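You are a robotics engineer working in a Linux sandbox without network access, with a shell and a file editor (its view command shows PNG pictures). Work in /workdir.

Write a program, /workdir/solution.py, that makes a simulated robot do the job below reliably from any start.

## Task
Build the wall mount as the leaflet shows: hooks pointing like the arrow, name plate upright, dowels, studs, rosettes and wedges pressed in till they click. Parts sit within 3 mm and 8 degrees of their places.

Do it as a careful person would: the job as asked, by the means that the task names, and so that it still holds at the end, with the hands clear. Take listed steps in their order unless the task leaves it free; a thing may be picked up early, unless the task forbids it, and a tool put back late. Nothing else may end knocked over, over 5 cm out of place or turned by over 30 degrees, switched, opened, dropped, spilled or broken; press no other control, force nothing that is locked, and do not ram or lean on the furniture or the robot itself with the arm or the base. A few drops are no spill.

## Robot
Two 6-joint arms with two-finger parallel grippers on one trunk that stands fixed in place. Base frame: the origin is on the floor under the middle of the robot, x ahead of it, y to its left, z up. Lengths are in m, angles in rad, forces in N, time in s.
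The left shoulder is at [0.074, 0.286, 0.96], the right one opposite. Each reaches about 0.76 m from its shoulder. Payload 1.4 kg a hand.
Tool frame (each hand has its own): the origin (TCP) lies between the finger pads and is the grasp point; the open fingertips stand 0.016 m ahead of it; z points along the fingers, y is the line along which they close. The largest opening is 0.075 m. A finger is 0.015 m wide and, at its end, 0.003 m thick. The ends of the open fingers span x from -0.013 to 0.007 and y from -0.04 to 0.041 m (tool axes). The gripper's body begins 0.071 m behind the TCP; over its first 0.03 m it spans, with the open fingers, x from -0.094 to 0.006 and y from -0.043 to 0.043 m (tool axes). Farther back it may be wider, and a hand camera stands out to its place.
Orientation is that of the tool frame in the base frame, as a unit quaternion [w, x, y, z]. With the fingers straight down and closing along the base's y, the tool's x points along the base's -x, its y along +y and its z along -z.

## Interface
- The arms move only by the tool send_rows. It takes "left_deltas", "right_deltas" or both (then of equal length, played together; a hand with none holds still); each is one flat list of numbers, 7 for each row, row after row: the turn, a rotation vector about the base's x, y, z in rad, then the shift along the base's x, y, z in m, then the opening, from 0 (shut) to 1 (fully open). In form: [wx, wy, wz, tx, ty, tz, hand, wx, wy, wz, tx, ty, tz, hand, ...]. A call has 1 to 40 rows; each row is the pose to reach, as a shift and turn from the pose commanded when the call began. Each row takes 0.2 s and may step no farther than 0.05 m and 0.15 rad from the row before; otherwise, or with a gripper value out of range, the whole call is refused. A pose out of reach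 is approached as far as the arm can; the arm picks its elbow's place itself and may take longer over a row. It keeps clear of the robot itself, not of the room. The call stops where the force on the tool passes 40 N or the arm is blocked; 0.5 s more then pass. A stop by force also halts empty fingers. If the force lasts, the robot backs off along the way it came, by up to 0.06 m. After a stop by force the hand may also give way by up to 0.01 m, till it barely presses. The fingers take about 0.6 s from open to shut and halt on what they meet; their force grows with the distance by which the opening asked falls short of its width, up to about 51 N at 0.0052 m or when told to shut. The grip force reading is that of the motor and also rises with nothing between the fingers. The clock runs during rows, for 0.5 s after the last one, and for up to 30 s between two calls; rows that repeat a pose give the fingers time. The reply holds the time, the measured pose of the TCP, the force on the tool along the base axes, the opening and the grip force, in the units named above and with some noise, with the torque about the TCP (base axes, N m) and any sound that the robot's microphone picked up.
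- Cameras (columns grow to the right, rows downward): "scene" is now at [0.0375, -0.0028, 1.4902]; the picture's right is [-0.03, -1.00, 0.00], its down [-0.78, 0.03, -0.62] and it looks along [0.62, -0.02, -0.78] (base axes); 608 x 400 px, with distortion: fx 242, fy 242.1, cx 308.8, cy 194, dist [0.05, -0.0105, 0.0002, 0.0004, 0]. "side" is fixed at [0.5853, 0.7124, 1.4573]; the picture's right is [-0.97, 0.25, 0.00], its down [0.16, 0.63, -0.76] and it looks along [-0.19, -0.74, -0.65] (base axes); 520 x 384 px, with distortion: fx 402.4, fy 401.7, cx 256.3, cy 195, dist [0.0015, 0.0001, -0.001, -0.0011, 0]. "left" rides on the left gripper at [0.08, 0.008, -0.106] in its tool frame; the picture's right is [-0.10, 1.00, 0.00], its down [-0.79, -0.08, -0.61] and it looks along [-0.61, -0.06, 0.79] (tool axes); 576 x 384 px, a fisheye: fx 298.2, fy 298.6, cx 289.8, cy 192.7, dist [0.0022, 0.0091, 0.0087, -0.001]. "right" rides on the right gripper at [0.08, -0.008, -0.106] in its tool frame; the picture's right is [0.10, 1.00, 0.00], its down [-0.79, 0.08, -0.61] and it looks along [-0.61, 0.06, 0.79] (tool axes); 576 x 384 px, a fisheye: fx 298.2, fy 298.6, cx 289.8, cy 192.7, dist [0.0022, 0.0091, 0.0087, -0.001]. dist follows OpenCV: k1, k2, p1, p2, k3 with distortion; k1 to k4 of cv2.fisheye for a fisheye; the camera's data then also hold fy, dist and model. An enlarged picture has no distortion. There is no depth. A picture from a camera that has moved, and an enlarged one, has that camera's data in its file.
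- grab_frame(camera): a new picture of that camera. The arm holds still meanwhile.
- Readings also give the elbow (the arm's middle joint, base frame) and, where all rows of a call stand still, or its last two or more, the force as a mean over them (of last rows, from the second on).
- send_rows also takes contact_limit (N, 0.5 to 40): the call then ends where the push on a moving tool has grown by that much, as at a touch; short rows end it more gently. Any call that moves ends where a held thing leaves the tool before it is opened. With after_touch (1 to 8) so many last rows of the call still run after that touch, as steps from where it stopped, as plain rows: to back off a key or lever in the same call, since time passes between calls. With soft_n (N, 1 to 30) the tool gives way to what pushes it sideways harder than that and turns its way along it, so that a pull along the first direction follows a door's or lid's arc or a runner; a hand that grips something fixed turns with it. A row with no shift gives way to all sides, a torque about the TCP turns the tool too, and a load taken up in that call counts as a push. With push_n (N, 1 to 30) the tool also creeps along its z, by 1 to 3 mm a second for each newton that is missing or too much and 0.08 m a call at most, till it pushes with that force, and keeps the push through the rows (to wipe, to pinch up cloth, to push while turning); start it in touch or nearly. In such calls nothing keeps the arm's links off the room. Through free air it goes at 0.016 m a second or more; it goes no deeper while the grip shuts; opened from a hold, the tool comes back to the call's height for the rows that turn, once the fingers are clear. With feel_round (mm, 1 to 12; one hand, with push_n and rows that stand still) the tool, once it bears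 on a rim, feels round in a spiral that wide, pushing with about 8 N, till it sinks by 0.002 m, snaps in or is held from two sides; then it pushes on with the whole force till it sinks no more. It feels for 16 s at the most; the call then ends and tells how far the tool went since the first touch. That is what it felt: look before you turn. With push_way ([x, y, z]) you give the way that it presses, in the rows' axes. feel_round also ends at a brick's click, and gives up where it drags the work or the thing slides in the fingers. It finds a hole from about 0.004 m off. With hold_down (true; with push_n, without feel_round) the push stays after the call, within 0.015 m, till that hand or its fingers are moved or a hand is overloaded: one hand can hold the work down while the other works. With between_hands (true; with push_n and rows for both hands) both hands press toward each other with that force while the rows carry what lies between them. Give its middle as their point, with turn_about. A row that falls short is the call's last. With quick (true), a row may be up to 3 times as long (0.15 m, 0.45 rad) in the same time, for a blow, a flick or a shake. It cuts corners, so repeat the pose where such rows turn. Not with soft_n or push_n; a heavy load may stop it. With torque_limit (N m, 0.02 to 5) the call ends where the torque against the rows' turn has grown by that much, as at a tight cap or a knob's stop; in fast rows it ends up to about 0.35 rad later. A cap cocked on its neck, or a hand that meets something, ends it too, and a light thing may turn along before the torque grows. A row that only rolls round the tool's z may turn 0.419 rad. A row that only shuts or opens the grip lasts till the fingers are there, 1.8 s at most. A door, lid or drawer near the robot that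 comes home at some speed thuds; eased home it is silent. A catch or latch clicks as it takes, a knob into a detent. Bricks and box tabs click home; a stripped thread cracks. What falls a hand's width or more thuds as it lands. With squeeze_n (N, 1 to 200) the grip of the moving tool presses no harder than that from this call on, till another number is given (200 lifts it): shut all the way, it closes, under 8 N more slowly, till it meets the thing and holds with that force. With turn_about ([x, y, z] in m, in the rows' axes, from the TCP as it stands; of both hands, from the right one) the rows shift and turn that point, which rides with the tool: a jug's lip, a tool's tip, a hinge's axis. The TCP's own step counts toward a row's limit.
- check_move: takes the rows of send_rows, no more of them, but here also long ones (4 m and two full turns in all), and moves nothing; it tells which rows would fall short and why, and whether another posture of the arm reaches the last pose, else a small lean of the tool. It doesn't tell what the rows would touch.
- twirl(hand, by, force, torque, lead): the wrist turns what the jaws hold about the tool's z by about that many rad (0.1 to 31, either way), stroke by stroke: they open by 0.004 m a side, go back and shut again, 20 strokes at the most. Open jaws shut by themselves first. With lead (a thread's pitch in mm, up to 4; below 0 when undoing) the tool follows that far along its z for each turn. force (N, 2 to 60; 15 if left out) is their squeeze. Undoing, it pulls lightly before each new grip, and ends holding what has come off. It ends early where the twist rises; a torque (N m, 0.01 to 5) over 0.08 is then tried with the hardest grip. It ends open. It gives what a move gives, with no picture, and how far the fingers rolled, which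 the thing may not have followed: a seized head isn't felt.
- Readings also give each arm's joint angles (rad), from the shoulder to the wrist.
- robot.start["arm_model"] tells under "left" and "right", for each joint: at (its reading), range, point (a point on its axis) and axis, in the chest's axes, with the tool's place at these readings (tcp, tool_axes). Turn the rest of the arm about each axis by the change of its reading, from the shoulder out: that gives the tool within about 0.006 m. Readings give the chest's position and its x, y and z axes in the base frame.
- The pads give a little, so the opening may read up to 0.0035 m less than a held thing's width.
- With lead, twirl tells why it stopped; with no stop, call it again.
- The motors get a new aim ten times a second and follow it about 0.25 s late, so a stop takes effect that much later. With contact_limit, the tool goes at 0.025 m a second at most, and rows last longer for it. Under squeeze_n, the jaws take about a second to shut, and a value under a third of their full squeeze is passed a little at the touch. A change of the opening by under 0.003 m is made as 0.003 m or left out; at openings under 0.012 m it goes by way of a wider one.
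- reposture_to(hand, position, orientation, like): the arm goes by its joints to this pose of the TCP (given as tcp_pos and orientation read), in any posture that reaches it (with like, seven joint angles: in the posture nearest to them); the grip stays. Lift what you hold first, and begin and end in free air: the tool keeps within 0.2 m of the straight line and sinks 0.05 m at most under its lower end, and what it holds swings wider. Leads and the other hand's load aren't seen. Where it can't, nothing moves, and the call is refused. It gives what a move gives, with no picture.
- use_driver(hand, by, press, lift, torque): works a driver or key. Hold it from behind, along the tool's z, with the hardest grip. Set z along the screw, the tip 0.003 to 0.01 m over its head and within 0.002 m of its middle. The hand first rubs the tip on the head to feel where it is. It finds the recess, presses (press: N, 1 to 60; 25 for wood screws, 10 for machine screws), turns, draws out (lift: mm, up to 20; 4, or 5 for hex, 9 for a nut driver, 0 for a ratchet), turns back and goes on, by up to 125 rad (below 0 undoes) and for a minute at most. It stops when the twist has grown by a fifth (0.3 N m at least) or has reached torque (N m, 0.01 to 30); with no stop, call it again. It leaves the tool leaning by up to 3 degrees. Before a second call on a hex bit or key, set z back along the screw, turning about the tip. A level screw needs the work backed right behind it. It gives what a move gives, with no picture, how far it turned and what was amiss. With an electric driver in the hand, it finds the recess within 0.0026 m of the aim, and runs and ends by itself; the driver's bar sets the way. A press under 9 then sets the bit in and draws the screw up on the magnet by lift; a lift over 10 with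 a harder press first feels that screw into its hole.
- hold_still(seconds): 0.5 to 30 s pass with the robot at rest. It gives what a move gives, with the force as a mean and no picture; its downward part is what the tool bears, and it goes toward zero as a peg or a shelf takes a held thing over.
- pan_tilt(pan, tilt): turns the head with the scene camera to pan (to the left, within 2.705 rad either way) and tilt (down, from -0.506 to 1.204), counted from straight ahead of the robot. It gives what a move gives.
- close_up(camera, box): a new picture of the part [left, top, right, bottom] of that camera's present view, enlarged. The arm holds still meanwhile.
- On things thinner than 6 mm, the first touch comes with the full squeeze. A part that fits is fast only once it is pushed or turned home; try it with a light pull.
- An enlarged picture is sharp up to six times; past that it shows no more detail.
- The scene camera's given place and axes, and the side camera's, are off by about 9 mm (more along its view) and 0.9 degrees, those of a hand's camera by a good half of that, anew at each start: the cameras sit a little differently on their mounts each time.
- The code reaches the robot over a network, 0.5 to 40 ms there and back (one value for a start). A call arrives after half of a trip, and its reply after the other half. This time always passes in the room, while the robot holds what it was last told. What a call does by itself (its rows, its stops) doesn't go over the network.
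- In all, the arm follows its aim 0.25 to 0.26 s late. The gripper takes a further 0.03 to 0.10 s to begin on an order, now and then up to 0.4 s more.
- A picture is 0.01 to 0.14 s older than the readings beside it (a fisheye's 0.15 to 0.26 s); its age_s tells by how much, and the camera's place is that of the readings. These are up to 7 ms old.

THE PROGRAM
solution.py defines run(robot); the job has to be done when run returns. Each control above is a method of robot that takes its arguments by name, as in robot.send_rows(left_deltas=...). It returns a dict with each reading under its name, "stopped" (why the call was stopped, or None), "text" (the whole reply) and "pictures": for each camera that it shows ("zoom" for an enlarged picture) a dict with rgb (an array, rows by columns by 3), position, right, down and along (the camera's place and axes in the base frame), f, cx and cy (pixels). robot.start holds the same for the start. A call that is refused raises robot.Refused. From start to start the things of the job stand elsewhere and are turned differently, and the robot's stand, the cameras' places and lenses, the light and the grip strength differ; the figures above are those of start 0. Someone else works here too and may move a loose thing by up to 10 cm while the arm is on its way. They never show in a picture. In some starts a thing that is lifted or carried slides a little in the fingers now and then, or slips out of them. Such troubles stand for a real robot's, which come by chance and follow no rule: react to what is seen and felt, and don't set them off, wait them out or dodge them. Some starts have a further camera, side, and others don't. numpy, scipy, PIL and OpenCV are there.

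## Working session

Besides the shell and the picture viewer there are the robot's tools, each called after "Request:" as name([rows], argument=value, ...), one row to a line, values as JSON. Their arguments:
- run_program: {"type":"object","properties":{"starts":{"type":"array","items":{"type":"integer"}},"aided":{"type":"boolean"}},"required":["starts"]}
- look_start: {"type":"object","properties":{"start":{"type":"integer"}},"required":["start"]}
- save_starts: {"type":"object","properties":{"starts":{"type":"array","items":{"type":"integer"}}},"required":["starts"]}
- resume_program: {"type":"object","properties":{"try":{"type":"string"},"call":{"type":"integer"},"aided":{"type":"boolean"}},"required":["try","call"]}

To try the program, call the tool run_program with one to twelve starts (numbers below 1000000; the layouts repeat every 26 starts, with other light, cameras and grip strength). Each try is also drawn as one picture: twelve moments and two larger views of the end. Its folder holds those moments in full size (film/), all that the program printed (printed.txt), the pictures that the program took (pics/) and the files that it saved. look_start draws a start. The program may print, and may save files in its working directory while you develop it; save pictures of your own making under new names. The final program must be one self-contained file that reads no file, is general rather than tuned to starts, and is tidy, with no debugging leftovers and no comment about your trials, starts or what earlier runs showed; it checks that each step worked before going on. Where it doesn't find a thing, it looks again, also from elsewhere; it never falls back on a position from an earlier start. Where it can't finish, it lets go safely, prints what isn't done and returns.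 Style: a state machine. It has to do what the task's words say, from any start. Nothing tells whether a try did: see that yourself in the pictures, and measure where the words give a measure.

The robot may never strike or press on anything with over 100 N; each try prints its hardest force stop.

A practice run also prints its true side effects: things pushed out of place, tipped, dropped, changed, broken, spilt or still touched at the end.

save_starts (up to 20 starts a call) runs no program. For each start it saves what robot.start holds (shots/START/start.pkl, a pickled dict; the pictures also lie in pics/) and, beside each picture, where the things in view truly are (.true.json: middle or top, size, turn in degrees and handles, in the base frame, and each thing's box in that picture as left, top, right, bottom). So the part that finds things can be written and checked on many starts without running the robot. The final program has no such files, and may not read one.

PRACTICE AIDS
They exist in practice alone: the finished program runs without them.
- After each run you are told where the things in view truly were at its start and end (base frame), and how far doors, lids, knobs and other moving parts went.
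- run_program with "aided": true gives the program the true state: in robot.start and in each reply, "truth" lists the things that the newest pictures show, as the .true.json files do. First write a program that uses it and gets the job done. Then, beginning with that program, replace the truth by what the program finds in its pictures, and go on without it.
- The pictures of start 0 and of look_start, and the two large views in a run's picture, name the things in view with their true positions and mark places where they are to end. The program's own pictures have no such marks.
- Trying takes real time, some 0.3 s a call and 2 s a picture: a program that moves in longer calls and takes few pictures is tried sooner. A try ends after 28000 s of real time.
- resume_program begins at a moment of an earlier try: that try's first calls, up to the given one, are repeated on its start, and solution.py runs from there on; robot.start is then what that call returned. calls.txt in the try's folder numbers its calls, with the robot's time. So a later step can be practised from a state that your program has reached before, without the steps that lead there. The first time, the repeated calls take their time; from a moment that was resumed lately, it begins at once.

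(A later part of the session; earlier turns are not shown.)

```bash
cd /workdir && sed -n 278,300p src/70_job.py; cat src/60_rig.py
```

```text
        self.part = next((part for part in bench.parts if part.doubtful), None)
        if self.part:
            return State.EXAMINE
        bench.settle()
        self.part = next((part for part in bench.parts if part.place and not part.home), None)
        if self.part:
            return State.PRESS
        if places and give_up(self, places[0].kind): return State.PLAN  # dev
        if not places:
            return State.FINISH
        if not bench.loose(places[0].kind):
            return State.SEARCH
        self.transfer = bench.next_transfer(places, self.rig.arms)
        if self.transfer is None:
            self.part = min(bench.loose(places[0].kind), key=lambda part: part.seen_closely)
            return State.DRAG if self.part.seen_closely else State.EXAMINE
        self.part, self.target = self.transfer.part, self.transfer.target
        self.part.pose = self.transfer.source.pose
        self.setbacks += 0 if self.target.place else 0.25 if self.transfer.cost < 9 else 1
        log("plan", self.transfer.arm.hand, self.transfer.cost, "width", self.transfer.width / MM, *[(lean(s.tool), s.play / MM, (s.pose[:3, 3] / MM).round(1)) for s in (self.transfer.source, self.target)], "grip", (inverse(self.part.pose) @ self.transfer.source.tool)[:3, 3] / MM)  # dev
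        return State.APPROACH

    def search(self):
# ---------------------------------------------------------------- the robot's controls

class Trouble(Exception):
    """A step did not go as planned; the message tells what was seen or felt."""


class Rig:
    """Moves the arms and takes pictures, in the work frame."""

    def __init__(self, robot):
        self.robot = robot
        self.arms = [Arm(hand) for hand in HANDS]
        self.reply = robot.start
        self.head = None
        self.clicked, self.pops = False, []
        for arm in self.arms:
            if "left_tcp_pos" not in robot.start: continue  # dev
            arm.take_readings(robot.start)
            arm.commanded = arm.read

    def call(self, control, **arguments):
        self.reply = getattr(self.robot, control)(**arguments)
        for arm in self.arms:
            if arm.hand + "_tcp_pos" in self.reply:
                arm.take_readings(self.reply)
        sounds = " ".join(line for line in self.reply["text"].splitlines() if line.startswith("heard"))
        for sound in re.findall("snap|click|pop", sounds):
            self.clicked = sound != "pop"
            if not self.clicked:
                self.pops.append(min((arm.tool[:3, 3] for arm in self.arms), key=lambda spot: spot[2]))
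        trace(control, arguments, self)  # dev
        return self.reply

    def send(self, arm, poses, opening=None, **options):
        """Runs through commanded poses of the base frame, one a row. Returns why it stopped, or None."""
        arm.opening = arm.opening if opening is None else opening
        if inject(self, arm, poses): return "the held thing left the tool"  # dev
        for first in range(0, len(poses), 40):
            batch = np.array(poses[first:first + 40])
            steps = difference(batch, arm.commanded)
            rows = np.c_[steps[:, 3:], steps[:, :3], np.full(len(steps), arm.opening)]
            stopped = self.call("send_rows", **{arm.hand + "_deltas": rows.ravel().tolist()}, **options)["stopped"]
            if not stopped and apart(batch[-1], arm.read)[0] > 0.012:
                stopped = "it fell short"
            arm.commanded = arm.read if stopped else batch[-1]
            log("     lag", short(difference(batch[-1], arm.read)))  # dev
            if stopped:
                return stopped
        return None

    def follow(self, arm, path, stride=0.04, rest=0, wait=0, **options):
        """Runs through a list of joint readings, in rows of about that length, with still rows before and after."""
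        poses, last = [arm.commanded] * wait, arm.linkage.joints(arm.commanded)
        for q in path:
            fine = arm.linkage.chain(np.linspace(last, q, 9))[2]
            far, turn = apart(fine[1:], fine[:-1])
            count = int(np.ceil(8 * max(far.max() / stride, turn.max() / min(stride * 5, 0.14), 1e-3)))
            poses += list(arm.linkage.chain(np.linspace(last, q, count + 1)[1:])[2])
            last = q
        return self.send(arm, poses + poses[-1:] * rest, **options)

    def glide(self, arm, *poses, stride=0.01, rest=2, **options):
        """Moves the tool through these poses in straight lines. Returns why it stopped, or None."""
        path = [q for A, B in zip((arm.aim, *poses), poses) for q in arm.straight(A, B, stride)]
        return self.follow(arm, path, rest=rest, **options)

    def creep(self, arm, goal, back=None, **options):
        """Eases the tool in to a goal, after backing off from it by that shift. The joints then lag much alike each time.

        Their friction may be taken for a touch, so a stop counts only if it comes again.
        """
        goal = nudged(goal, arm.lag)
        starts = [arm.aim] if back is None else [shifted(goal, back)] * 2
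        far = apart(starts[0], goal)[0]
        steps = [between(goal, starts[0], left / far) for left in np.array([8, 5.5, 3.5, 2, 1, 0.4]) * MM if left < far]
        return (self.glide(arm, *starts[1:], *starts[1:], *steps, goal, **options)
                and self.glide(arm, goal, stride=2 * MM, **options))

    def bear(self, arm, goal, force, stroke=np.zeros(3)):
        """Takes the tool to a goal, presses straight down there with that force through a stroke, and eases off again."""
        goal = nudged(goal, arm.lag)
        path, along = arm.straight(arm.aim, goal, 2 * MM), arm.straight(goal, shifted(goal, stroke), 3 * MM)
        rising, falling = ((0.2, 0.4, 0.6, 0.75, 0.9, 1), (1, 0.6, 0.2, 0)) if force > 8 else ((0.5, 1), (0,))
        path += [arm.bearing(path[-1], force * share) for share in rising] + [arm.bearing(q, force) for q in along]
        path += [arm.bearing(along[-1], force * share) for share in falling]
        self.follow(arm, path, rest=2, contact_limit=min(force + 14, 36))

    def travel(self, arm, goal, relief, gap=None, load=None, room=0.015, leaving=()):
        """Moves the tool through the leaving poses, then over the relief to the goal; load lists what it holds.

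        The fingers go to the gap once they are above everything.
        """
        cloud = np.vstack([hand_points(arm.gap), *([] if gap is None else [hand_points(gap)]), *([] if load is None else [load])])
        arm.commanded = between(arm.commanded, arm.read, 0.3 if apart(arm.commanded, arm.read)[0] < 4 * MM else 1)
        relief = relief.grown(8)
        poses = [arm.aim, *leaving]
        for height in np.arange(0.03, 0.32, 0.01):
            ends = arm.raised(poses[-1], height), arm.raised(goal, height)
            tools = arm.pose_at(np.linspace(*arm.joints_for(np.array(ends)), 50))
            if min(relief.clearance(points).min() for points in (apply(tools, cloud), wrist_points(tools))) > room:
                break
        up = [q for A, B in zip(poses, poses[1:]) for q in arm.straight(A, B, 0.01)]
        up += arm.straight(poses[-1], ends[0], 0.02) + [arm.joints_for(ends[0])]
        arm.offset = arm.lag = np.zeros(6)
        onward = [arm.joints_for(ends[1])] * 2 + arm.straight(ends[1], goal, 0.02)
        if gap is None:
            stopped = self.follow(arm, up + onward, rest=2)
        else:
            stopped = self.follow(arm, up) if ends[0][2, 3] > poses[0][2, 3] else None
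            stopped = stopped or self.follow(arm, onward, rest=2, wait=3, opening=min(gap / FULL_GAP, 1.0))
        if stopped or apart(arm.tool, goal)[0] > 0.015:
            raise Trouble(f"the {arm.hand} hand did not get through: {stopped or 'the goal is out of its reach'}")
        if gap is not None and arm.gap > gap + 4 * MM:
            raise Trouble(f"the {arm.hand} hand's fingers do not shut")

    def park(self, arm, relief_of):
        if np.abs(arm.q - arm.parked).max() > 0.05:
            self.travel(arm, arm.pose_at(arm.parked), relief_of(), room=0.03)

    def set_gap(self, arm, gap, **options):
        self.send(arm, [arm.commanded] * 2, opening=min(gap / FULL_GAP, 1.0), **options)

    def picture(self, camera, box=None):
        if box is None:
            return View(self.call("grab_frame", camera=camera)["pictures"][camera])
        return View(self.call("close_up", camera=camera, box=[int(v) for v in box])["pictures"]["zoom"])

    def close_up(self, camera, wide, points, least):
        """An enlarged picture of these points of a wide one, no smaller than so many of its pixels."""
        pixels = wide.project(points)
        low, high = pixels.min(0), pixels.max(0)
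        half = np.minimum(np.maximum((high - low) / 2, least / 2), wide.size / 2)
        middle = np.clip((low + high) / 2, half, wide.size - half)
        view = self.picture(camera, np.r_[middle - half, middle + half])
        view.pose = wide.pose
        return view

    def look_closely(self, arm, wide, part):
        """A close-up of a part from where the hand's camera took this wide picture; that one itself for a long part."""
        shape = part.kind.shape
        if shape.size > 0.1:
            return wide
        view = self.close_up(arm.hand, wide, apply(part.pose, shape.middle + (shape.corners - shape.middle) * 1.5), 64)
        view.faint = 0.07
        return view

    def find_tray(self):
        """Sets the work frame by the head camera. Returns whether the tray was found."""
        wide = self.picture("scene")
        wide.pose = inverse(flat_pose(0.52, 0, 0.751)) @ wide.told
        likeness, seen = tray_likeness(wide), wide.pose
        tries = [flat_pose(x, y, 0, yaw) @ seen for x in np.arange(-0.2, 0.2, 0.02)
                 for y in np.arange(-0.24, 0.25, 0.02) for yaw in np.arange(-3, 4) * 5 * DEG]
        wide.pose = max(tries, key=likeness)
        likeness, seen = tray_likeness(wide), wide.pose
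        step, _ = search(lambda x: likeness(nudged(seen, x, np.zeros(3))), np.repeat([0.012, 0.02], 3))
        wide.pose = nudged(seen, step, np.zeros(3))
        locate_camera([wide], TRAY, reaches=(4, 2))
        views = [self.close_up("scene", wide, box_corners(MAT[:2], y, [0]), 60) for y in ((-0.42, 0), (0, 0.42))]
        _, weights = locate_camera(views, TRAY, reaches=(8, 4, 2))
        base = views[0].pose @ inverse(views[0].told)
        wide.pose = base @ wide.told
        self.head = wide
        origin = inverse(base)[:3, 3]
        for arm in self.arms:
            arm.base = inverse(flat_pose(*origin, -yaw_of(base)))
        log("tray", origin, yaw_of(base) / DEG, weights.mean())  # dev
        return weights.mean() > 0.4

    def find_fingers(self, arm):
        """Measures how the hand's camera sits, if the fingers show well enough."""
        views, gaps = [self.picture(arm.hand)], [arm.gap]
        for gap in (0.055, 0.03):
            self.set_gap(arm, gap)
            views.append(self.picture(arm.hand, (190, 125, 390, 258)))
            gaps.append(arm.gap)
        self.set_gap(arm, FULL_GAP)
        for view in views:
            view.pose = inverse(arm.read) @ view.told
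        arm.mount, support = find_mount(views, gaps)
        log("mount", arm.hand, difference(arm.mount, inverse(arm.read) @ views[0].told) * 1000, support)  # dev
        arm.mount_known = support > 0.45

    def overview(self):
        """A view straight down on the table, joined from enlarged pictures of the head camera; None without the tray."""
        boxes = [box_corners((-0.24, 0.2), (y - 0.165, y + 0.165), [0]) for y in (-0.39, -0.13, 0.13, 0.39)]
        views = [self.close_up("scene", self.head, box, 60) for box in boxes]
        wide = self.picture("scene")
        if not self.follow_tray(views):
            return None
        for view in [wide] + views:
            view.pose = self.head.pose
        return mosaic([wide] + views, (-0.26, 0.3), (-0.62, 0.62))

    def follow_tray(self, views):
        """Lets the work frame go along with the tray if it has slid. Returns whether these views show the tray."""
        T, weights = fit_pose(views, TRAY, np.eye(4), likely_moves(5 * MM, 1e-6, 1e-6, 1 * DEG), (), (8 * MM, 4 * MM, 2 * MM))
        far, turn = apart(T, np.eye(4))
        log("tray at", short(difference(T, np.eye(4))), weights.mean())  # dev
        if far + 0.3 * turn > 1.5 * MM and weights.mean() > 0.4:
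            self.head.pose = inverse(T) @ self.head.pose
            for arm in self.arms:
                arm.base = inverse(T) @ arm.base
        return weights.mean() > 0.3

    def look(self, arm, things=(), held=(), pressing=False):
        """A picture of the hand's camera, placed by the tray in it, or by the readings where the tray doesn't show.

        Things and held list (shape, pose) pairs that may hide the tray, the latter in the tool frame.
        """
        view = self.picture(arm.hand)
        expected = arm.tool @ arm.mount
        carried = [(gripper_shape(round(arm.gap / MM)), np.eye(4)), *held]
        known = arm.calibrated
        for rough in (False, True) if known else (True,):
            view.pose = expected
            if rough:
                likeness = tray_likeness(view, [(s, arm.tool @ T) for s, T in carried])
                spread = np.repeat([0.004, 0.015] if known else [0.012, 0.05], 3)
                view.pose = nudged(expected, search(lambda x: likeness(nudged(expected, x)), spread)[0])
            others = [*things, *((s, view.pose @ inverse(arm.mount) @ T) for s, T in carried)]
            information, weights = locate_camera([view], TRAY, others, (8, 4, 2.5), *((0.003, 0.015) if known else ()))
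            seen = view.pose @ inverse(arm.mount)
            log("look", arm.hand, rough, len(weights), weights.mean(), short(difference(seen, arm.tool)))  # dev
            if len(weights) > 80 and weights.mean() > 0.45 and (not known or apart(seen, arm.tool)[0] < 0.012):
                if not pressing:
                    if np.trace(np.linalg.inv(information + np.eye(6))[:3, :3]) < (0.7 * MM) ** 2:
                        arm.learn(seen)
                    arm.offset = difference(seen, arm.pose_at(arm.q))
                return view
            if len(weights) <= 80:
                break
        view.pose = expected
        return view
```

```bash
cd /workdir && cat src/62_holding.py src/65_bench.py
```

```text
# ---------------------------------------------------------------- parts seen from near

# The reaches of a fit to a close-up, from round to round.
FINE = (2 * MM, 1 * MM, 0.5 * MM, 0.35 * MM)


def likely_moves_of(part):
    """How far a part that stands by itself is likely to be from where it was seen."""
    if part.place:
        return likely_moves(1 * MM, 2 * MM, 2 * DEG, 2 * DEG)
    level = any(abs(part.pose[2, :3] @ rest.pose[2, :3]) > 0.995 for rest in part.kind.rests[:2])
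    spins = is_round(part.kind) and abs(part.pose[2, 2]) > 0.97
    return likely_moves(2 * MM, (0.3 if level else 1.5) * MM, (1 if level else 4) * DEG, 1e-4 if spins else 5 * DEG)


def rival_poses(part, open_places):
    """Other poses in which a part may be that doesn't show well where it was seen, each with a toll on its support."""
    def part_way_in(place):
        return [(0.03, shifted(place.pose, EZ * up)) for up in np.arange(0, place.travel + MM, 3 * MM)]

    T, place = part.pose, part.place
    if place and place.clicks:
        return part_way_in(place)
    near, far = drum(0, 0, 4 * MM, [0])[::4], drum(0, 0, 9 * MM, [0])[::2]
    rivals = [(0.05, shifted(T, by)) for by in (*near, *far)]
    rivals += [(0.05, nudged(T, np.r_[0, 0, 0, 0, 0, turn * DEG], part.middle)) for turn in (-7, 7)]
    if place:
        return [(-0.1, place.pose)] + rivals * (part.kind is not HOOK)
    rivals += [rival for place in open_places if place.kind is part.kind and apart(place.pose, T)[0] < 0.04
               for rival in part_way_in(place)]
    return rivals + [(0.15 if part.seen_closely else 0.06, shifted(U, by))
                     for U in turned_over(part.kind, T) for by in (0, *near)]


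def with_peg(view, guess, others):
    """A rosette's rim looks alike from both sides. If a guess has the dome toward the camera where the view shows
    the peg, the guess for that; else the guess itself."""
    T, moves = guess.pose, likely_moves(2 * MM, 2 * MM, 6 * DEG, 6 * DEG)
    centre, axis = apply(T, EZ * 0.016), T[:3, 2]
    sight = unit(view.eye - centre)
    for other in (-axis, axis - 2 * (axis @ sight) * sight) if axis @ sight > 0.3 else ():
        turn = unit(np.cross(axis, other + T[:3, 0] * 1e-3)) * np.arccos(np.clip(axis @ other, -1, 1))
        U, weights = fit_pose([view], ROSETTE.shape, nudged(T, np.r_[0, 0, 0, turn], centre), moves, others, (3 * MM, *FINE[:3]))
        if weights.mean() > 0.55 and fit_pose([view], PEG, U, moves * 0.01, others, FINE[2:3])[1].mean() > 0.58:
            return Guess(weights.mean(), U)
    return guess


def fit_at_rest(part, close, others, earlier, open_places=()):
    """The edges' support and the pose of a part that stands by itself, by a close-up and by earlier views."""
    kind, moves = part.kind, likely_moves_of(part)

    def fit(views, T, freedom, reaches, toll):
        T, weights = fit_pose(views, kind.shape, T, freedom, others, reaches)
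        return Guess(weights.sum() / (len(weights) + 3) - toll, T)

    def finish(T, toll):
        T = fit([*earlier, close], T, moves, FINE[1:3], toll).pose
        return fit([close], T, moves * 0.1, FINE[2:3], toll)

    best = finish(fit([close], part.pose, moves, (5 * MM, 2 * MM), 0).pose, 0)
    if best.score < 0.7 or not part.seen_closely:
        rough = [(fit([close], T, moves, (3 * MM, 1.5 * MM), toll), toll) for toll, T in rival_poses(part, open_places)]
        rough.sort(key=lambda entry: -entry[0].score)
        best = best_first([best] + [finish(guess.pose, toll) for guess, toll in rough[:4]])[0]
    if kind is ROSETTE and not part.place:
        best = with_peg(close, best, others)
    if kind is PLATE and abs(best.pose[2, 2]) > 0.7 and not earlier:
        T, clear = read_label(close, best.pose)
        log("label", clear, apart(T, best.pose)[1])  # dev
        best = Guess(best.score, T) if clear > 0.08 else best
    return best


def pinched(held, grip):
    """Where a part that lies between open fingers at held comes to lie when they shut on it in about that grip."""
    pad = pose(EZ * 0.01)
    return nudged(inverse(grip), difference(held @ grip @ pad, pad) * (1, 0, 1, 0, 1, 0), pad[:3, 3])


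def keeps_still(view, earlier, shape, T, fingers):
    """Whether the grain of a held part shows just where it did in an earlier picture of the hand's camera."""
    scale = view.scale_at(T[:3, 3]) * MM
    inside = cv2.erode(painted(view, *fingers, painted(view, shape, T), 0), None, iterations=int(scale) + 1) > 0
    pixels = np.stack(np.meshgrid(*map(np.arange, view.size)), -1)
    grains = []
    for light in (view.light, sample(earlier.light, (pixels - view.middle) / view.focal * earlier.focal + earlier.middle)):
        smooth = cv2.GaussianBlur(np.log(light.sum(2) + 0.02), (0, 0), max(scale * 0.7, 1), sigmaY=max(scale / 4, 0.8))
        bends = cv2.Sobel(smooth, cv2.CV_32F, 0, 2)
        grains.append(bends / np.sqrt(cv2.GaussianBlur(bends * bends, (0, 0), scale * 2) + 1e-12) * inside)
    here, *aside = ((grains[0] * np.roll(grains[1], int(by * scale), 0)).sum() / (inside.sum() + 200)
                    for by in (0, *np.outer((0.6, 1, 1.5, 2, 2.5, 3), (1, -1)).ravel()))
    return here > max(max(aside) + 0.04, 0.14)


def fit_in_fingers(view, shape, T, tool, others, still, pressing, margin):
    """The edges' support and the pose of a held part that was last at T. If it seems to have slid along the pads or
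    turned between them, that has to fit better by the margin and by a toll; one that keeps still has not slid."""
    x, y, z = tool[:3, :3].T
    across, none = unit(np.cross(y, apply(T, shape.middle) - view.eye)), np.zeros(3)
    moves = np.array([(*across * 1.2 * MM, *none), (*np.cross(y, across) * 0.35 * MM, *none), (*y * 0.7 * MM, *none),
                      (*none, *y * 0.8 * DEG), (*none, *x * 2 * DEG), (*none, *z * 1 * DEG)])

    def telling(line):
        """How much each point tells of a move between the pads."""
        return 1 - 0.6 * (line.out @ y) ** 2

    def fit(start, freedom, reaches):
        U, _ = fit_pose([view], shape, start, freedom, others, reaches, 0.05 * MM + shape.rounding * 0.3)
        line = outline(view, shape, U, others)
        if len(line.points) < 8:
            return Guess(0.0, start)
        match = EdgeMatch(view, line, max(2.0, 0.8 * MM * view.scale_at(U[:3, 3])))
        weights = match.nearest(np.zeros(len(line.points)), 0.4)[1]
        return Guess(0.3 + telling(line) @ (weights - 0.3) / max(telling(line).sum(), total), U)

    def likeliest(changes, freedom, reaches):
        """The tolls and the guesses that come of the best few of these tolls, shifts and turns."""
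        rough = [(toll, fit(nudged(T, np.r_[shift, y * angle * DEG], apply(tool, EZ * 0.01)), freedom, reaches))
                 for toll, shift, angle in changes]
        rough.sort(key=lambda entry: entry[0] - entry[1].score)
        return [(toll, fit(guess.pose, freedom, FINE[2:])) for toll, guess in rough[:4]]

    total = telling(outline(view, shape, T, others)).sum()
    near = fit(T, moves, FINE)
    if near.score > (0.42 if still else 0.7):
        return near
    slides = (0,) if still else (0, 2, 4, 6, 8, 11) + (-2, -4, -6) * pressing
    down = unit(y * y[2] - EZ) * MM
    found = [(0, near)] + likeliest([(margin + 0.012 * abs(slide) + (0.15 if angle else 0.03), down * slide, angle)
                                     for slide in slides for angle in (0, 4, -4, 9, -9, 15, -15)
                                     if slide * angle == 0 or near.score < 0.4], moves, FINE[:2])
    if not pressing and max(guess.score for _, guess in found) < 0.45:
        found += likeliest([(margin + 0.15, way * 4 * MM, angle) for way in (none, x, -x, z, -z) for angle in range(-40, 41, 8)],
                           likely_moves(2 * MM, 2 * MM, 0.05, 0.05), (4 * MM, *FINE[:2]))
    log("  slid?", slides[1:2], short(difference(near.pose, T)), near.score, *[(short(difference(g.pose, T)), round(float(g.score - t), 2)) for t, g in found[1::4]])  # dev
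    return max(found, key=lambda entry: entry[1].score - entry[0])[1]


def fits_mouth(kind, miss, slack):
    """Whether a part that is off by this shift and turn will go into its place."""
    x, y, _, roll, pitch, yaw = np.abs(miss) / slack
    if is_round(kind):
        return np.hypot(x, y) < 0.72 * MM and max(roll, pitch) < 1.5 * DEG
    along, across, length = {HOOK: (1.5, 0.4, 12), BATTEN: (0.9, 1.0, 79), PLATE: (0.7, 0.7, 31), WEDGE: (0.7, 1.0, 0)}[kind]
    return x < along * MM and y + length * MM * yaw < across * MM and max(roll, pitch) < 1.5 * DEG
# ---------------------------------------------------------------- the things on the table

class Bench:
    """What is known about the table and the parts on it."""
    FINDING_ORDER = (BATTEN, HOOK, PLATE, WEDGE, ROSETTE, STUD, DOWEL)

    def __init__(self, arms, leaflet, parts=None):
        self.leaflet = [(LEAFLET, leaflet)]
        self.ground = self.fixed_things(arms)
        self.parts, self.failures, self.doubts = parts or [], [], []
        self.latest, self.calm, self.count_when_calm = None, None, 0

    def fixed_things(self, arms):
        """The relief of the tray, the leaflet, the wall and the robot's platform."""
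        ground = BARE_TRAY.plus(self.leaflet)
        tops = [apply(arms[0].base, box_corners((-0.2, 0.172), (-0.44, 0.44), [0.876])), *(arm.platform for arm in arms)]
        for top in sorted(tops, key=lambda top: top[0, 2]):
            ground.fill(top, top[0, 2])
        ground.fill(box_corners((-1, 1), (-1, WALL), [0]), 1)
        return ground

    def things(self, without=None):
        return shapes_of(part for part in self.parts if part is not without)

    def relief(self, without=None):
        return self.ground.plus(self.things(without))

    def surroundings(self, without=None):
        return Surroundings(self.relief(without), self.failures)

    def loose(self, kind=None):
        return [part for part in self.parts if part.place is None and kind in (None, part.kind)]

    def missing(self, kind):
        return kind.count - sum(part.kind is kind for part in self.parts)

    def doubted(self, kind):
        return sum(part.kind is kind for part in self.doubts)

    def open_places(self):
        """The empty places of the first step that has any."""
        taken = [part.place for part in self.parts]
        return next(filter(None, ([place for place in stage if place not in taken] for stage in STAGES)), [])

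    def stands_in(self, part, place):
        """Whether a part is in a place. Once later parts pin it there, it is not to be taken out for being askew."""
        pinned = any(other.place and place in other.place.guides for other in self.parts)
        return place.kind is part.kind and place.takes(part.pose, 3 if pinned else 1)

    def place_taken_by(self, part):
        """The empty place in which a loose part stands already, or None."""
        return next((place for place in self.open_places() if self.stands_in(part, place)), None)

    def take_stock(self, view, covers=(), hints=()):
        """Checks the loose parts against a view straight down, and looks for those that are missing.

        A view without covers is the head camera's, and is compared with the calm one. Without hints, what is
        missing is put down where it is likeliest, as a doubtful part.
        """
        finder = Finder(view, [part for part in self.parts if part.place], [*self.leaflet, *covers], self.doubts,
                        None if covers else self.calm, self.open_places())
        for part in sorted(self.loose(), key=lambda part: np.linalg.norm(part.middle - view.eye)):
            merit = finder.confirm(part)
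            unchanged = not covers and part.seen_closely and finder.unchanged(part)
            if merit is None or merit > 0.3 or unchanged or covers and part.seen_closely:
                finder.accept(part)
            if merit is None or merit < 0.5: log("confirm", part.kind.name, part.middle / MM, merit, unchanged)  # dev
        self.parts = finder.parts
        known = len(self.parts)
        for sure in (True,) if hints else (True, False):
            for kind in filter(self.missing, self.FINDING_ORDER):
                least = 0.45 if sure else min(0.1 + 0.05 * self.doubted(kind), 0.4)
                finder.find(kind, self.missing(kind), least, hints)
        for part in self.parts[known:]:
            part.doubtful = bool(part.merit < 0.5 or self.calm is not None and not covers or self.place_taken_by(part))
        if not covers:
            self.latest = finder.evidence.light
        for part in self.parts[known:]: log("found", part.kind.name, part.merit, (part.middle / MM).round(1), part.pose[:3, 2].round(2), yaw_of(part.pose) / DEG)  # dev
        if len(self.parts) != known or known < 19: snap("stock", view, self.things(), 1)  # dev

    def settle(self):
        """Takes the head camera's latest view as the calm one, unless parts have gone missing."""
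        if len(self.parts) >= self.count_when_calm:
            self.calm, self.count_when_calm = self.latest, len(self.parts)

    def loosen_near(self, spot):
        """Takes note that the push fit nearest to this spot has been heard to come out."""
        fits = [part for part in self.parts if part.place and part.place.clicks]
        for part in sorted(fits, key=lambda part: np.linalg.norm(part.middle - spot))[:1]:
            part.home, part.doubtful = False, True

    def guides_of(self, place):
        """The parts through and along which a part goes into this place."""
        return [part for guide in place.guides for part in self.parts if part.place is guide]

    def play_at(self, place):
        """The shift and turn by which a place goes along with its guide."""
        for guide in self.guides_of(place) if place else ():
            return difference(guide.pose @ inverse(guide.place.pose) @ place.pose, place.pose) * (1, 1, 0, 0, 0, 1)
        return np.zeros(6)

    def next_transfer(self, places, arms):
        """The best next move of a part toward these places; None if there is none. Strays on the board go first."""
        kind = places[0].kind
        strays = [part for part in self.loose() if TRAY.solids[1].covers(part.skin, 3 * MM)]
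        for part in strays:
            transfer = plan_transfer(part, places if part.kind is kind else [], arms, self.surroundings(part), 4)
            if transfer:
                return transfer
        best = None
        for most, enough in ((1, 2.3), (4, 3.9)):
            for part in self.loose(kind):
                transfer = plan_transfer(part, places, arms, self.surroundings(part), most)
                if transfer and (best is None or transfer.cost < best.cost):
                    best = transfer
                if best and best.cost < enough:
                    return best
            if best and best.cost < 3.9:
                break
        return best
```

```bash
cd /workdir && ./tr 021 | cut -c1-200
```

```text
--- 021_start63
310 ENTER rosette BLOCKED
320 ENTER rosette BLOCKED
330 ENTER rosette BLOCKED
338 ENTER rosette BLOCKED
346 ENTER rosette BLOCKED
608 FINISH None SAY Done.
--- 021_start64
125 ALIGN dowel release at [-79.  75.   6.] +31/-30 True
130 ALIGN dowel release at [-79.  75.   6.] +39/0 True
142 ENTER dowel BLOCKED
153 ENTER dowel BLOCKED
164 ENTER dowel BLOCKED
264 CHECK plate SAY The plate is off its place.
314 ENTER stud BLOCKED
363 ENTER stud BLOCKED
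426 ENTER rosette BLOCKED
436 ENTER rosette BLOCKED
562 ENTER hook BLOCKED
786 FINISH None SAY Done.
--- 021_start65
112 GRASP dowel SAY grasp: the fingers did not shut on the dowel as planned
125 DRAG dowel SAY No hand can take the dowel as it lies.
139 DRAG dowel SAY No hand can take the dowel as it lies.
485 CHECK hook SAY The hook is off its place.
805 FINISH None SAY Done.
--- 021_start67
161 ENTER batten BLOCKED
273 APPROACH stud SAY The stud is not where it was taken to be.
482 CHECK hook SAY The hook is off its place.
699 FINISH None SAY Done.
--- 021_start68
291 APPROACH rosette SAY The rosette is not where it was taken to be.
328 CHECK rosette SAY The rosette is not where it was taken to be.
359 ENTER rosette BLOCKED
373 ENTER rosette BLOCKED
389 ENTER rosette BLOCKED
400 ENTER rosette BLOCKED
410 ENTER rosette BLOCKED
420 ENTER rosette BLOCKED
429 ALIGN rosette release at [   0. -135.   11.] -9/-75 True
441 ENTER rosette BLOCKED
456 ENTER rosette BLOCKED
467 ENTER rosette BLOCKED
477 ENTER rosette BLOCKED
488 ENTER rosette BLOCKED
501 ENTER rosette BLOCKED
512 ENTER rosette BLOCKED
513 ENTER rosette SAY enter: the rosette does not go in
515 RECOVER rosette release at [-104. -194.    0.] -7/0 False
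528 CHECK rosette SAY The rosette is not where it was taken to be.
859 FINISH None SAY Done.
--- 021_start69
169 ALIGN batten SAY align: the hand or the batten met something on the way down
171 RECOVER batten release at [ 58. 242.  14.] +5/0 False
448 CARRY hook SAY carry: the left hand did not get through: it fell short
450 RECOVER hook release at [-112.    193.      9.53] -25/90 False
452 CARRY hook SAY carry: the left hand did not get through: it fell short
454 RECOVER hook release at [-79.572 254.311   9.53 ] -25/-120 False
456 CARRY hook SAY carry: the left hand did not get through: it fell short
470 DRAG hook SAY No hand can take the hook as it lies.
679 FINISH None SAY Done.
--- 021_start70
127 ENTER dowel BLOCKED
153 APPROACH batten SAY The batten is not where it was taken to be.
696 FINISH None SAY Done.
```

```bash
cd /workdir && cat src/50_arms.py src/45_gripper.py
```

```text
# ---------------------------------------------------------------- arms

LOWEST = np.array([-2.583, -1.536, 0.45, -1.536, 0.035, -2.059])
HIGHEST = np.array([3.019, 2.059, 3.054, 1.536, 3.107, 2.059])
SQUARE = np.array([0, 0, np.pi / 2, np.pi / 2, np.pi / 2, 0])
FULL_GAP = 0.075
# How far each joint gives, motor and gears together, for each newton metre.
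GIVE = np.array([0.136, 0.176, 0.26, 0.45, 0.9, 0.136]) * DEG
MOST_LAG = np.repeat([6 * MM, 1.5 * DEG], 3)


def turns_about(axis, angles):
    cross = np.cross(np.eye(3), axis)
    angles = np.asarray(angles)[..., None, None]
    return np.eye(3) + np.sin(angles) * cross + (1 - np.cos(angles)) * (cross @ cross)


class Linkage:
    """The drawn geometry of one arm, in the base frame. Poses and joint angles may come in stacks."""

    def __init__(self, side):
        self.side = side
        self.axes = np.array([-EZ * side, EY, EY, EY, EX * side, EZ * side])
        self.points = np.array([(x, 0.3 * side, z) for x, z in (
            (0.06, 0.96), (0.08, 0.96), (0.08, 1.224), (0.325, 1.284), (0.325, 1.21), (0.325, 1.21))])
        self.tool = tool_pose((0.281, 0.3 * side, 1.0437))

    def chain(self, q):
        """The joints' axes and places, and the tool's pose."""
        T = np.broadcast_to(np.eye(4), q.shape[:-1] + (4, 4))
        axes, points = [], []
        for k, (axis, point) in enumerate(zip(self.axes, self.points)):
            axes.append(T[..., :3, :3] @ axis)
            points.append(T[..., :3, :3] @ point + T[..., :3, 3])
            R = turns_about(axis, q[..., k] - SQUARE[k])
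            T = T @ pose(point - R @ point, R)
        return np.stack(axes, -2), np.stack(points, -2), T @ self.tool

    def joints(self, T):
        """The joint angles for a tool pose; the elbow comes out straight where the pose is too far."""
        x, z = T[..., :3, 0], T[..., :3, 2]
        wrist = T[..., :3, :] @ WRIST - self.points[0]
        outward = unit(wrist * (1, 1, 0))
        pitch = np.arctan2((z * outward).sum(-1), -z[..., 2])
        far = (wrist * outward).sum(-1) - 0.02 - 0.074 * np.sin(pitch)
        high = wrist[..., 2] + 0.074 * np.cos(pitch)
        upper, lower = 0.264, np.hypot(0.245, 0.06)
        bend = np.arccos(np.clip((far ** 2 + high ** 2 - upper ** 2 - lower ** 2) / (2 * upper * lower), -1, 1))
        shoulder = np.pi / 2 - np.arctan2(high, far) - np.arctan2(lower * np.sin(bend), upper + lower * np.cos(bend))
        elbow = bend + np.arctan2(0.06, 0.245)
        back = -np.cos(pitch)[..., None] * outward - np.sin(pitch)[..., None] * EZ
        swing = np.arcsin(np.clip((z * np.cross(EZ, outward)).sum(-1), -1, 1))
        roll = np.arctan2((x * np.cross(z, back)).sum(-1), (x * back).sum(-1))
        return np.stack([-self.side * np.arctan2(outward[..., 1], outward[..., 0]), shoulder, elbow,
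                         np.pi - pitch - shoulder - elbow, np.pi / 2 + self.side * swing, -self.side * roll], -1)

    def loads(self, q):
        """The torques with which the arm's weight bears on its joints."""
        axes, points, tool = self.chain(q)
        weights = [(1, 1.3, points[..., 1:3, :].mean(-2)), (2, 1.0, points[..., 2:4, :].mean(-2)),
                   (3, 0.5, points[..., 3, :]), (4, 0.4, points[..., 4, :]),
                   (5, 0.7, tool[..., :3, :] @ np.array([-0.044, 0, -0.1, 1]))]
        return sum((np.cross(centre[..., None, :] - points, -9.8 * mass * EZ) * axes).sum(-1) * (np.arange(6) <= link)
                   for link, mass, centre in weights)


class Arm:
    """One arm, with what its camera has shown about the errors of its readings.

    The errors are the joints' zeros, the joints' give under load, and a shift and turn of the arm's foot.
    """
    USUAL = np.r_[np.zeros(6), (0, 0.04, 0.05, 0.25, 0.8, 0), np.zeros(3), (0, -1, 0)] * DEG
    SPREAD = np.r_[np.array([1, 1, 1, 2.5, 2, 2.5, 0.001, 0.02, 0.04, 0.12, 0.25, 0.001]) * DEG, np.full(3, 0.012),
                   np.array([0.2, 0.4, 0.3]) * DEG]

    def __init__(self, hand):
        self.hand = hand
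        self.side = 1 if hand == "left" else -1
        self.linkage = Linkage(self.side)
        self.errors = self.USUAL.copy()
        self.base = np.eye(4)
        self.mount, self.mount_known = np.eye(4), False
        self.sightings = []
        self.offset = self.lag = np.zeros(6)
        self.opening = 1.0
        self.commanded = self.read = self.q = self.gap = None

    def take_readings(self, reply):
        w, *vector = reply[self.hand + "_orientation"]
        self.read = pose(reply[self.hand + "_tcp_pos"], Rotation.from_quat([*vector, w]).as_matrix())
        self.q = self.linkage.joints(self.read)
        self.gap = reply[self.hand + "_finger_gap"]

    def pose_at(self, q, errors=None):
        """Where the tool is in the work frame when the joints read q."""
        errors = self.errors if errors is None else errors
        true = q + errors[:6] + errors[6:12] * self.linkage.loads(q)
        return nudged(self.base, errors[12:], self.shoulder) @ self.linkage.chain(true)[2]

    @property
    def tool(self):
        """Where the tool is now, with the offset that the last look has shown."""
        return nudged(self.pose_at(self.q), self.offset)

    @property
    def aim(self):
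        """Where the tool would be if the joints had reached their command."""
        return nudged(self.pose_at(self.linkage.joints(self.commanded)), self.offset)

    @property
    def calibrated(self):
        return len(self.sightings) >= 5

    @property
    def shoulder(self):
        return apply(self.base, self.linkage.points[0])

    @property
    def parked(self):
        """The readings at which the arm leaves the table to the other arm and to the head camera."""
        return self.linkage.joints(tool_pose((0.2, 0.43 * self.side, 1.04), 0.5 * self.side, 0.25))

    @property
    def platform(self):
        """The top corners of this arm's side of the robot's platform, shifted by the error of the readings there,
        for it is by its readings that the robot keeps the hand away from it."""
        q = self.linkage.joints(tool_pose((0.33, 0.25 * self.side, 0.8), 0, 0.6))
        error = (self.pose_at(q) - self.base @ self.linkage.chain(q)[2])[:3] @ CAMERA
        return apply(self.base, box_corners((-0.2, 0.169), (-0.08 * self.side, 0.44 * self.side), [0.865])) + error

    def straight(self, A, B, stride):
        """The readings along a straight line of the tool."""
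        far, turn = apart(A, B)
        shares = np.linspace(0, 1, int(max(far / stride, turn / 0.1)) + 2)[1:]
        return list(self.joints_for(np.array([nudged(between(A, B, share), -self.offset) for share in shares])))

    def raised(self, T, height):
        """T raised to a height, and moved to or from the shoulder as far as it takes to stay in reach."""
        return T if T[2, 3] >= height else self.within_reach(shifted(T, EZ * (height - T[2, 3])))

    def within_reach(self, T):
        inward = unit((self.shoulder - T[:3, 3]) * (1, 1, 0))
        poses = shifted(T, np.outer(np.outer(np.arange(60) * 5 * MM, (1, -1)), inward))
        return poses[(self.margin(poses) > 0.05).argmax()]

    def unloaded(self, T):
        """The readings at which the tool would be at T if the joints didn't give."""
        return self.linkage.joints(inverse(nudged(self.base, self.errors[12:], self.shoulder)) @ T) - self.errors[:6]

    def joints_for(self, T):
        """The readings at which the tool is at T."""
        q = self.unloaded(T)
        return q - self.errors[6:12] * self.linkage.loads(q)

    def bearing(self, q, force):
        """The command with which the tool stays where the readings q put it, while it presses down with that force."""
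        axes, points, tool = self.linkage.chain(q)
        torques = -force * np.cross(axes, apply(tool, EZ * TIP) - points)[:, 2]
        return q + torques * GIVE

    def margin(self, T):
        """The angle that is left to the nearest joint limit or to the wall with the tool at T; below zero out of reach."""
        q = self.unloaded(T)
        # An error in the wrist's zero that shortens the reach leaves the elbow straighter than it reads.
        q[..., 2] = 0.24 + np.sqrt(np.maximum((q[..., 2] - 0.24) ** 2 - 3 * max(self.errors[3], 0), 0))
        return np.minimum(np.minimum(q - LOWEST, HIGHEST - q).min(-1), (T[..., 1, :] @ WRIST - WALL - 0.09) * 4)

    def make_up(self, goal, share):
        """Lets the next moves make up for that share of how far the tool has missed this goal."""
        self.lag = np.clip(difference(self.aim, between(goal, self.tool, share)), -MOST_LAG, MOST_LAG)

    def run_up(self, goal, relief, cloud):
        """A shift up and aside from a goal that keeps a cloud of the tool's points clear of the relief and the tool in
        reach, and from which each of the big joints has some way to go, so that none of them sticks."""
        shifts = np.vstack([drum(0, 0, 5 * MM, [8 * MM]), EZ * 8 * MM])
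        starts = shifted(goal, shifts)
        turns = np.abs(self.joints_for(starts) - self.joints_for(goal))[:, :3].min(1)
        room, margin = relief.clearance(apply(starts, cloud)), self.margin(starts)
        return shifts[(turns + 10 * np.minimum(room - 3 * MM, 0) + 0.2 * np.minimum(margin - 0.12, 0)).argmax()]

    def learn(self, tool):
        """Takes in that the tool has just been seen at this pose."""
        self.sightings.append((self.q, inverse(self.base) @ tool))
        q, seen = map(np.array, zip(*self.sightings[:10], *self.sightings[10:][-70:]))
        noise = np.repeat([0.7 * MM, 0.15 * DEG], 3)

        def misfit(x):
            off = difference(self.base @ seen, self.pose_at(q, self.USUAL + x * self.SPREAD)) / noise
            return np.r_[(off / (1 + (off / 3) ** 2) ** 0.25).ravel(), x]

        start = (self.errors - self.USUAL) / self.SPREAD
        self.errors = self.USUAL + least_squares(misfit, start, max_nfev=8).x * self.SPREAD
# ---------------------------------------------------------------- the gripper, in the tool frame

# Cuts through a finger: z, its far edge's x, and its thickness. The edge on the camera's side is straight.
FINGER = np.array([(16, -5, 3), (-12.6, -31, 7.3), (-38, -56, 18), (-48, -73, 22), (-54, -95, 25),
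                   (-72, -95, 28)]) * MM
FINGER_EDGE = 7 * MM
TIP = 16 * MM
CAMERA = np.array([0.08, 0, -0.106, 1])
WRIST = np.array([-0.044, 0, -0.1663, 1])


@functools.lru_cache(maxsize=None)
def gripper_shape(gap_mm):
    """The fingers and the body, as far as the hand's own camera sees them."""
    shape = Shape(1)
    for side in (-1, 1):
        for cuts in zip(FINGER, FINGER[1:]):
            shape.solids.append(Solid([(x, side * (gap_mm * MM / 2 + y), z) for z, far, thick in cuts
                                       for x in (far, FINGER_EDGE) for y in (0, thick)]))
    shape.solids.append(Solid(box_corners((-0.094, 0.008), (-0.046, 0.046), (-0.101, -0.06))))
    return shape


def finger_outline(view, gap):
    """The fingers' contours against the room, for a view whose pose is given in the tool frame."""
    strokes = [((7, 3.2, 11), (7, 7.3, -12.6), 16, EY), ((7, 7.3, -12.6), (7, 18.8, -40), 20, EY),
               ((6, 0.8, 16), (6, 2.2, 16), 8, EZ)]
    if gap > 0.05:
        strokes.append(((-14.8, 0, 5), (-37.9, 0, -30), 12, -EY))
    points, outs = [], []
    for mirror, (a, b, count, away) in itertools.product(((1, 1, 1), (1, -1, 1)), strokes):
        a, b = ((np.array(end) * MM + EY * gap / 2) * mirror for end in (a, b))
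        points.append(a + (np.arange(count)[:, None] + 0.5) / count * (b - a))
        out = unit(np.cross(b - a, points[-1] - view.eye))
        outs.append(out * np.sign(out @ (away * mirror))[:, None])
    points, outs = np.vstack(points), np.vstack(outs)
    keep = view.holds(view.project(points))
    return Outline(points[keep], outs[keep], np.ones(keep.sum(), bool), -np.ones(keep.sum()))


def find_mount(views, gaps):
    """The camera's true pose in the tool frame, from the empty fingers in its pictures; and the fit's support."""
    told = views[0].pose
    line, light = finger_outline(views[0], gaps[0]), np.log(views[0].blurred(1.5).sum(2) + 0.01)

    def contrast(step):
        outside, inside = (sample(light, views[0].project(line.points + line.out * by, nudged(told, step)))
                           for by in (2 * MM, -2 * MM))
        return np.tanh(outside - inside).mean()

    prior = np.repeat([6 * MM, 0.3 * DEG], 3)
    x, _ = search(contrast, prior)
    for reach in (6, 3, 2):
        for view in views:
            view.pose = nudged(told, x)
        matches = [EdgeMatch(v, finger_outline(v, gap), reach * v.focal[0] / 400) for v, gap in zip(views, gaps)]
        x, _, weights = fit_edges(matches, lambda m, step: m.view.project(m.line.points, nudged(told, step)),
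                                  prior, np.geomspace(1.0, 0.4, 6), x)
    return nudged(told, x), weights.mean()


@functools.lru_cache(maxsize=None)
def finger_points(gap_mm, shut_mm):
    """Points on the fingers' lower parts at this gap, and on their tips when shut to the other one."""
    points = []
    for k, z in enumerate(np.r_[16:-12:-2.5, -12:-39:-3.25] * MM):
        far, thick = (np.interp(-z, -FINGER[:, 0], FINGER[:, column]) for column in (1, 2))
        across = np.linspace(far, FINGER_EDGE, 2 if k % 2 else int((FINGER_EDGE - far) / (6 * MM if k else 3 * MM)) + 2)
        inside = [0] + [(shut_mm - gap_mm) * MM / 2] * (k < 5) + [thick / 2] * (k > 8)
        points += [box_corners(across, [thick], [z]), box_corners(across if k == 0 else across[[0, -1]], inside, [z])]
    points = np.vstack(points) + EY * gap_mm * MM / 2
    return np.vstack([points, points * (1, -1, 1)]).astype(np.float32)


@functools.lru_cache(maxsize=None)
def body_points(gap_mm):
    """Points on the rest of the hand: the fingers' roots, the housing, the camera on its stalk, and the wrist."""
    half = gap_mm * MM / 2
    roots = [(x, side * (half + thick), z) for z, far, thick in FINGER[2:] for x in (far, FINGER_EDGE) for side in (-1, 1)]
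    camera = [(x, y, z) for x, z in ((0.067, -0.112), (0.088, -0.096), (0.104, -0.117), (0.083, -0.133))
              for y in (-0.023, 0.023)]
    pieces = ((np.vstack([roots, box_corners((-0.096, 0.009), (-0.047, 0.047), (-0.1, -0.06))]), 13),
              (box_corners((0.0, 0.08), (-0.012, 0.012), (-0.116, -0.096)), 14), (camera, 12),
              (drum(-0.044, 0, 0.034, (-0.2, -0.1)), 22))
    return np.vstack([Solid(corners).skin(spacing * MM) for corners, spacing in pieces]).astype(np.float32)


def hand_points(gap):
    return np.vstack([finger_points(round(gap / MM), round(gap / MM))[::3], body_points(round(gap / MM))])


def wrist_points(tools):
    """Points under the wrist's motor, which stands out forward however the hand is rolled."""
    along = tools[..., :3, 2]
    middle = tools[..., :3, :] @ WRIST + 0.06 * unit(EX - along[..., :1] * along)
    return middle[..., None, :] + np.vstack([drum(0, 0, 0.05, [-0.015]), drum(0, 0, 0.025, [-0.042])[::2]])


GRIPPER_CORNERS = Solid(np.vstack([finger_points(20, 20), body_points(20)])).corners
```

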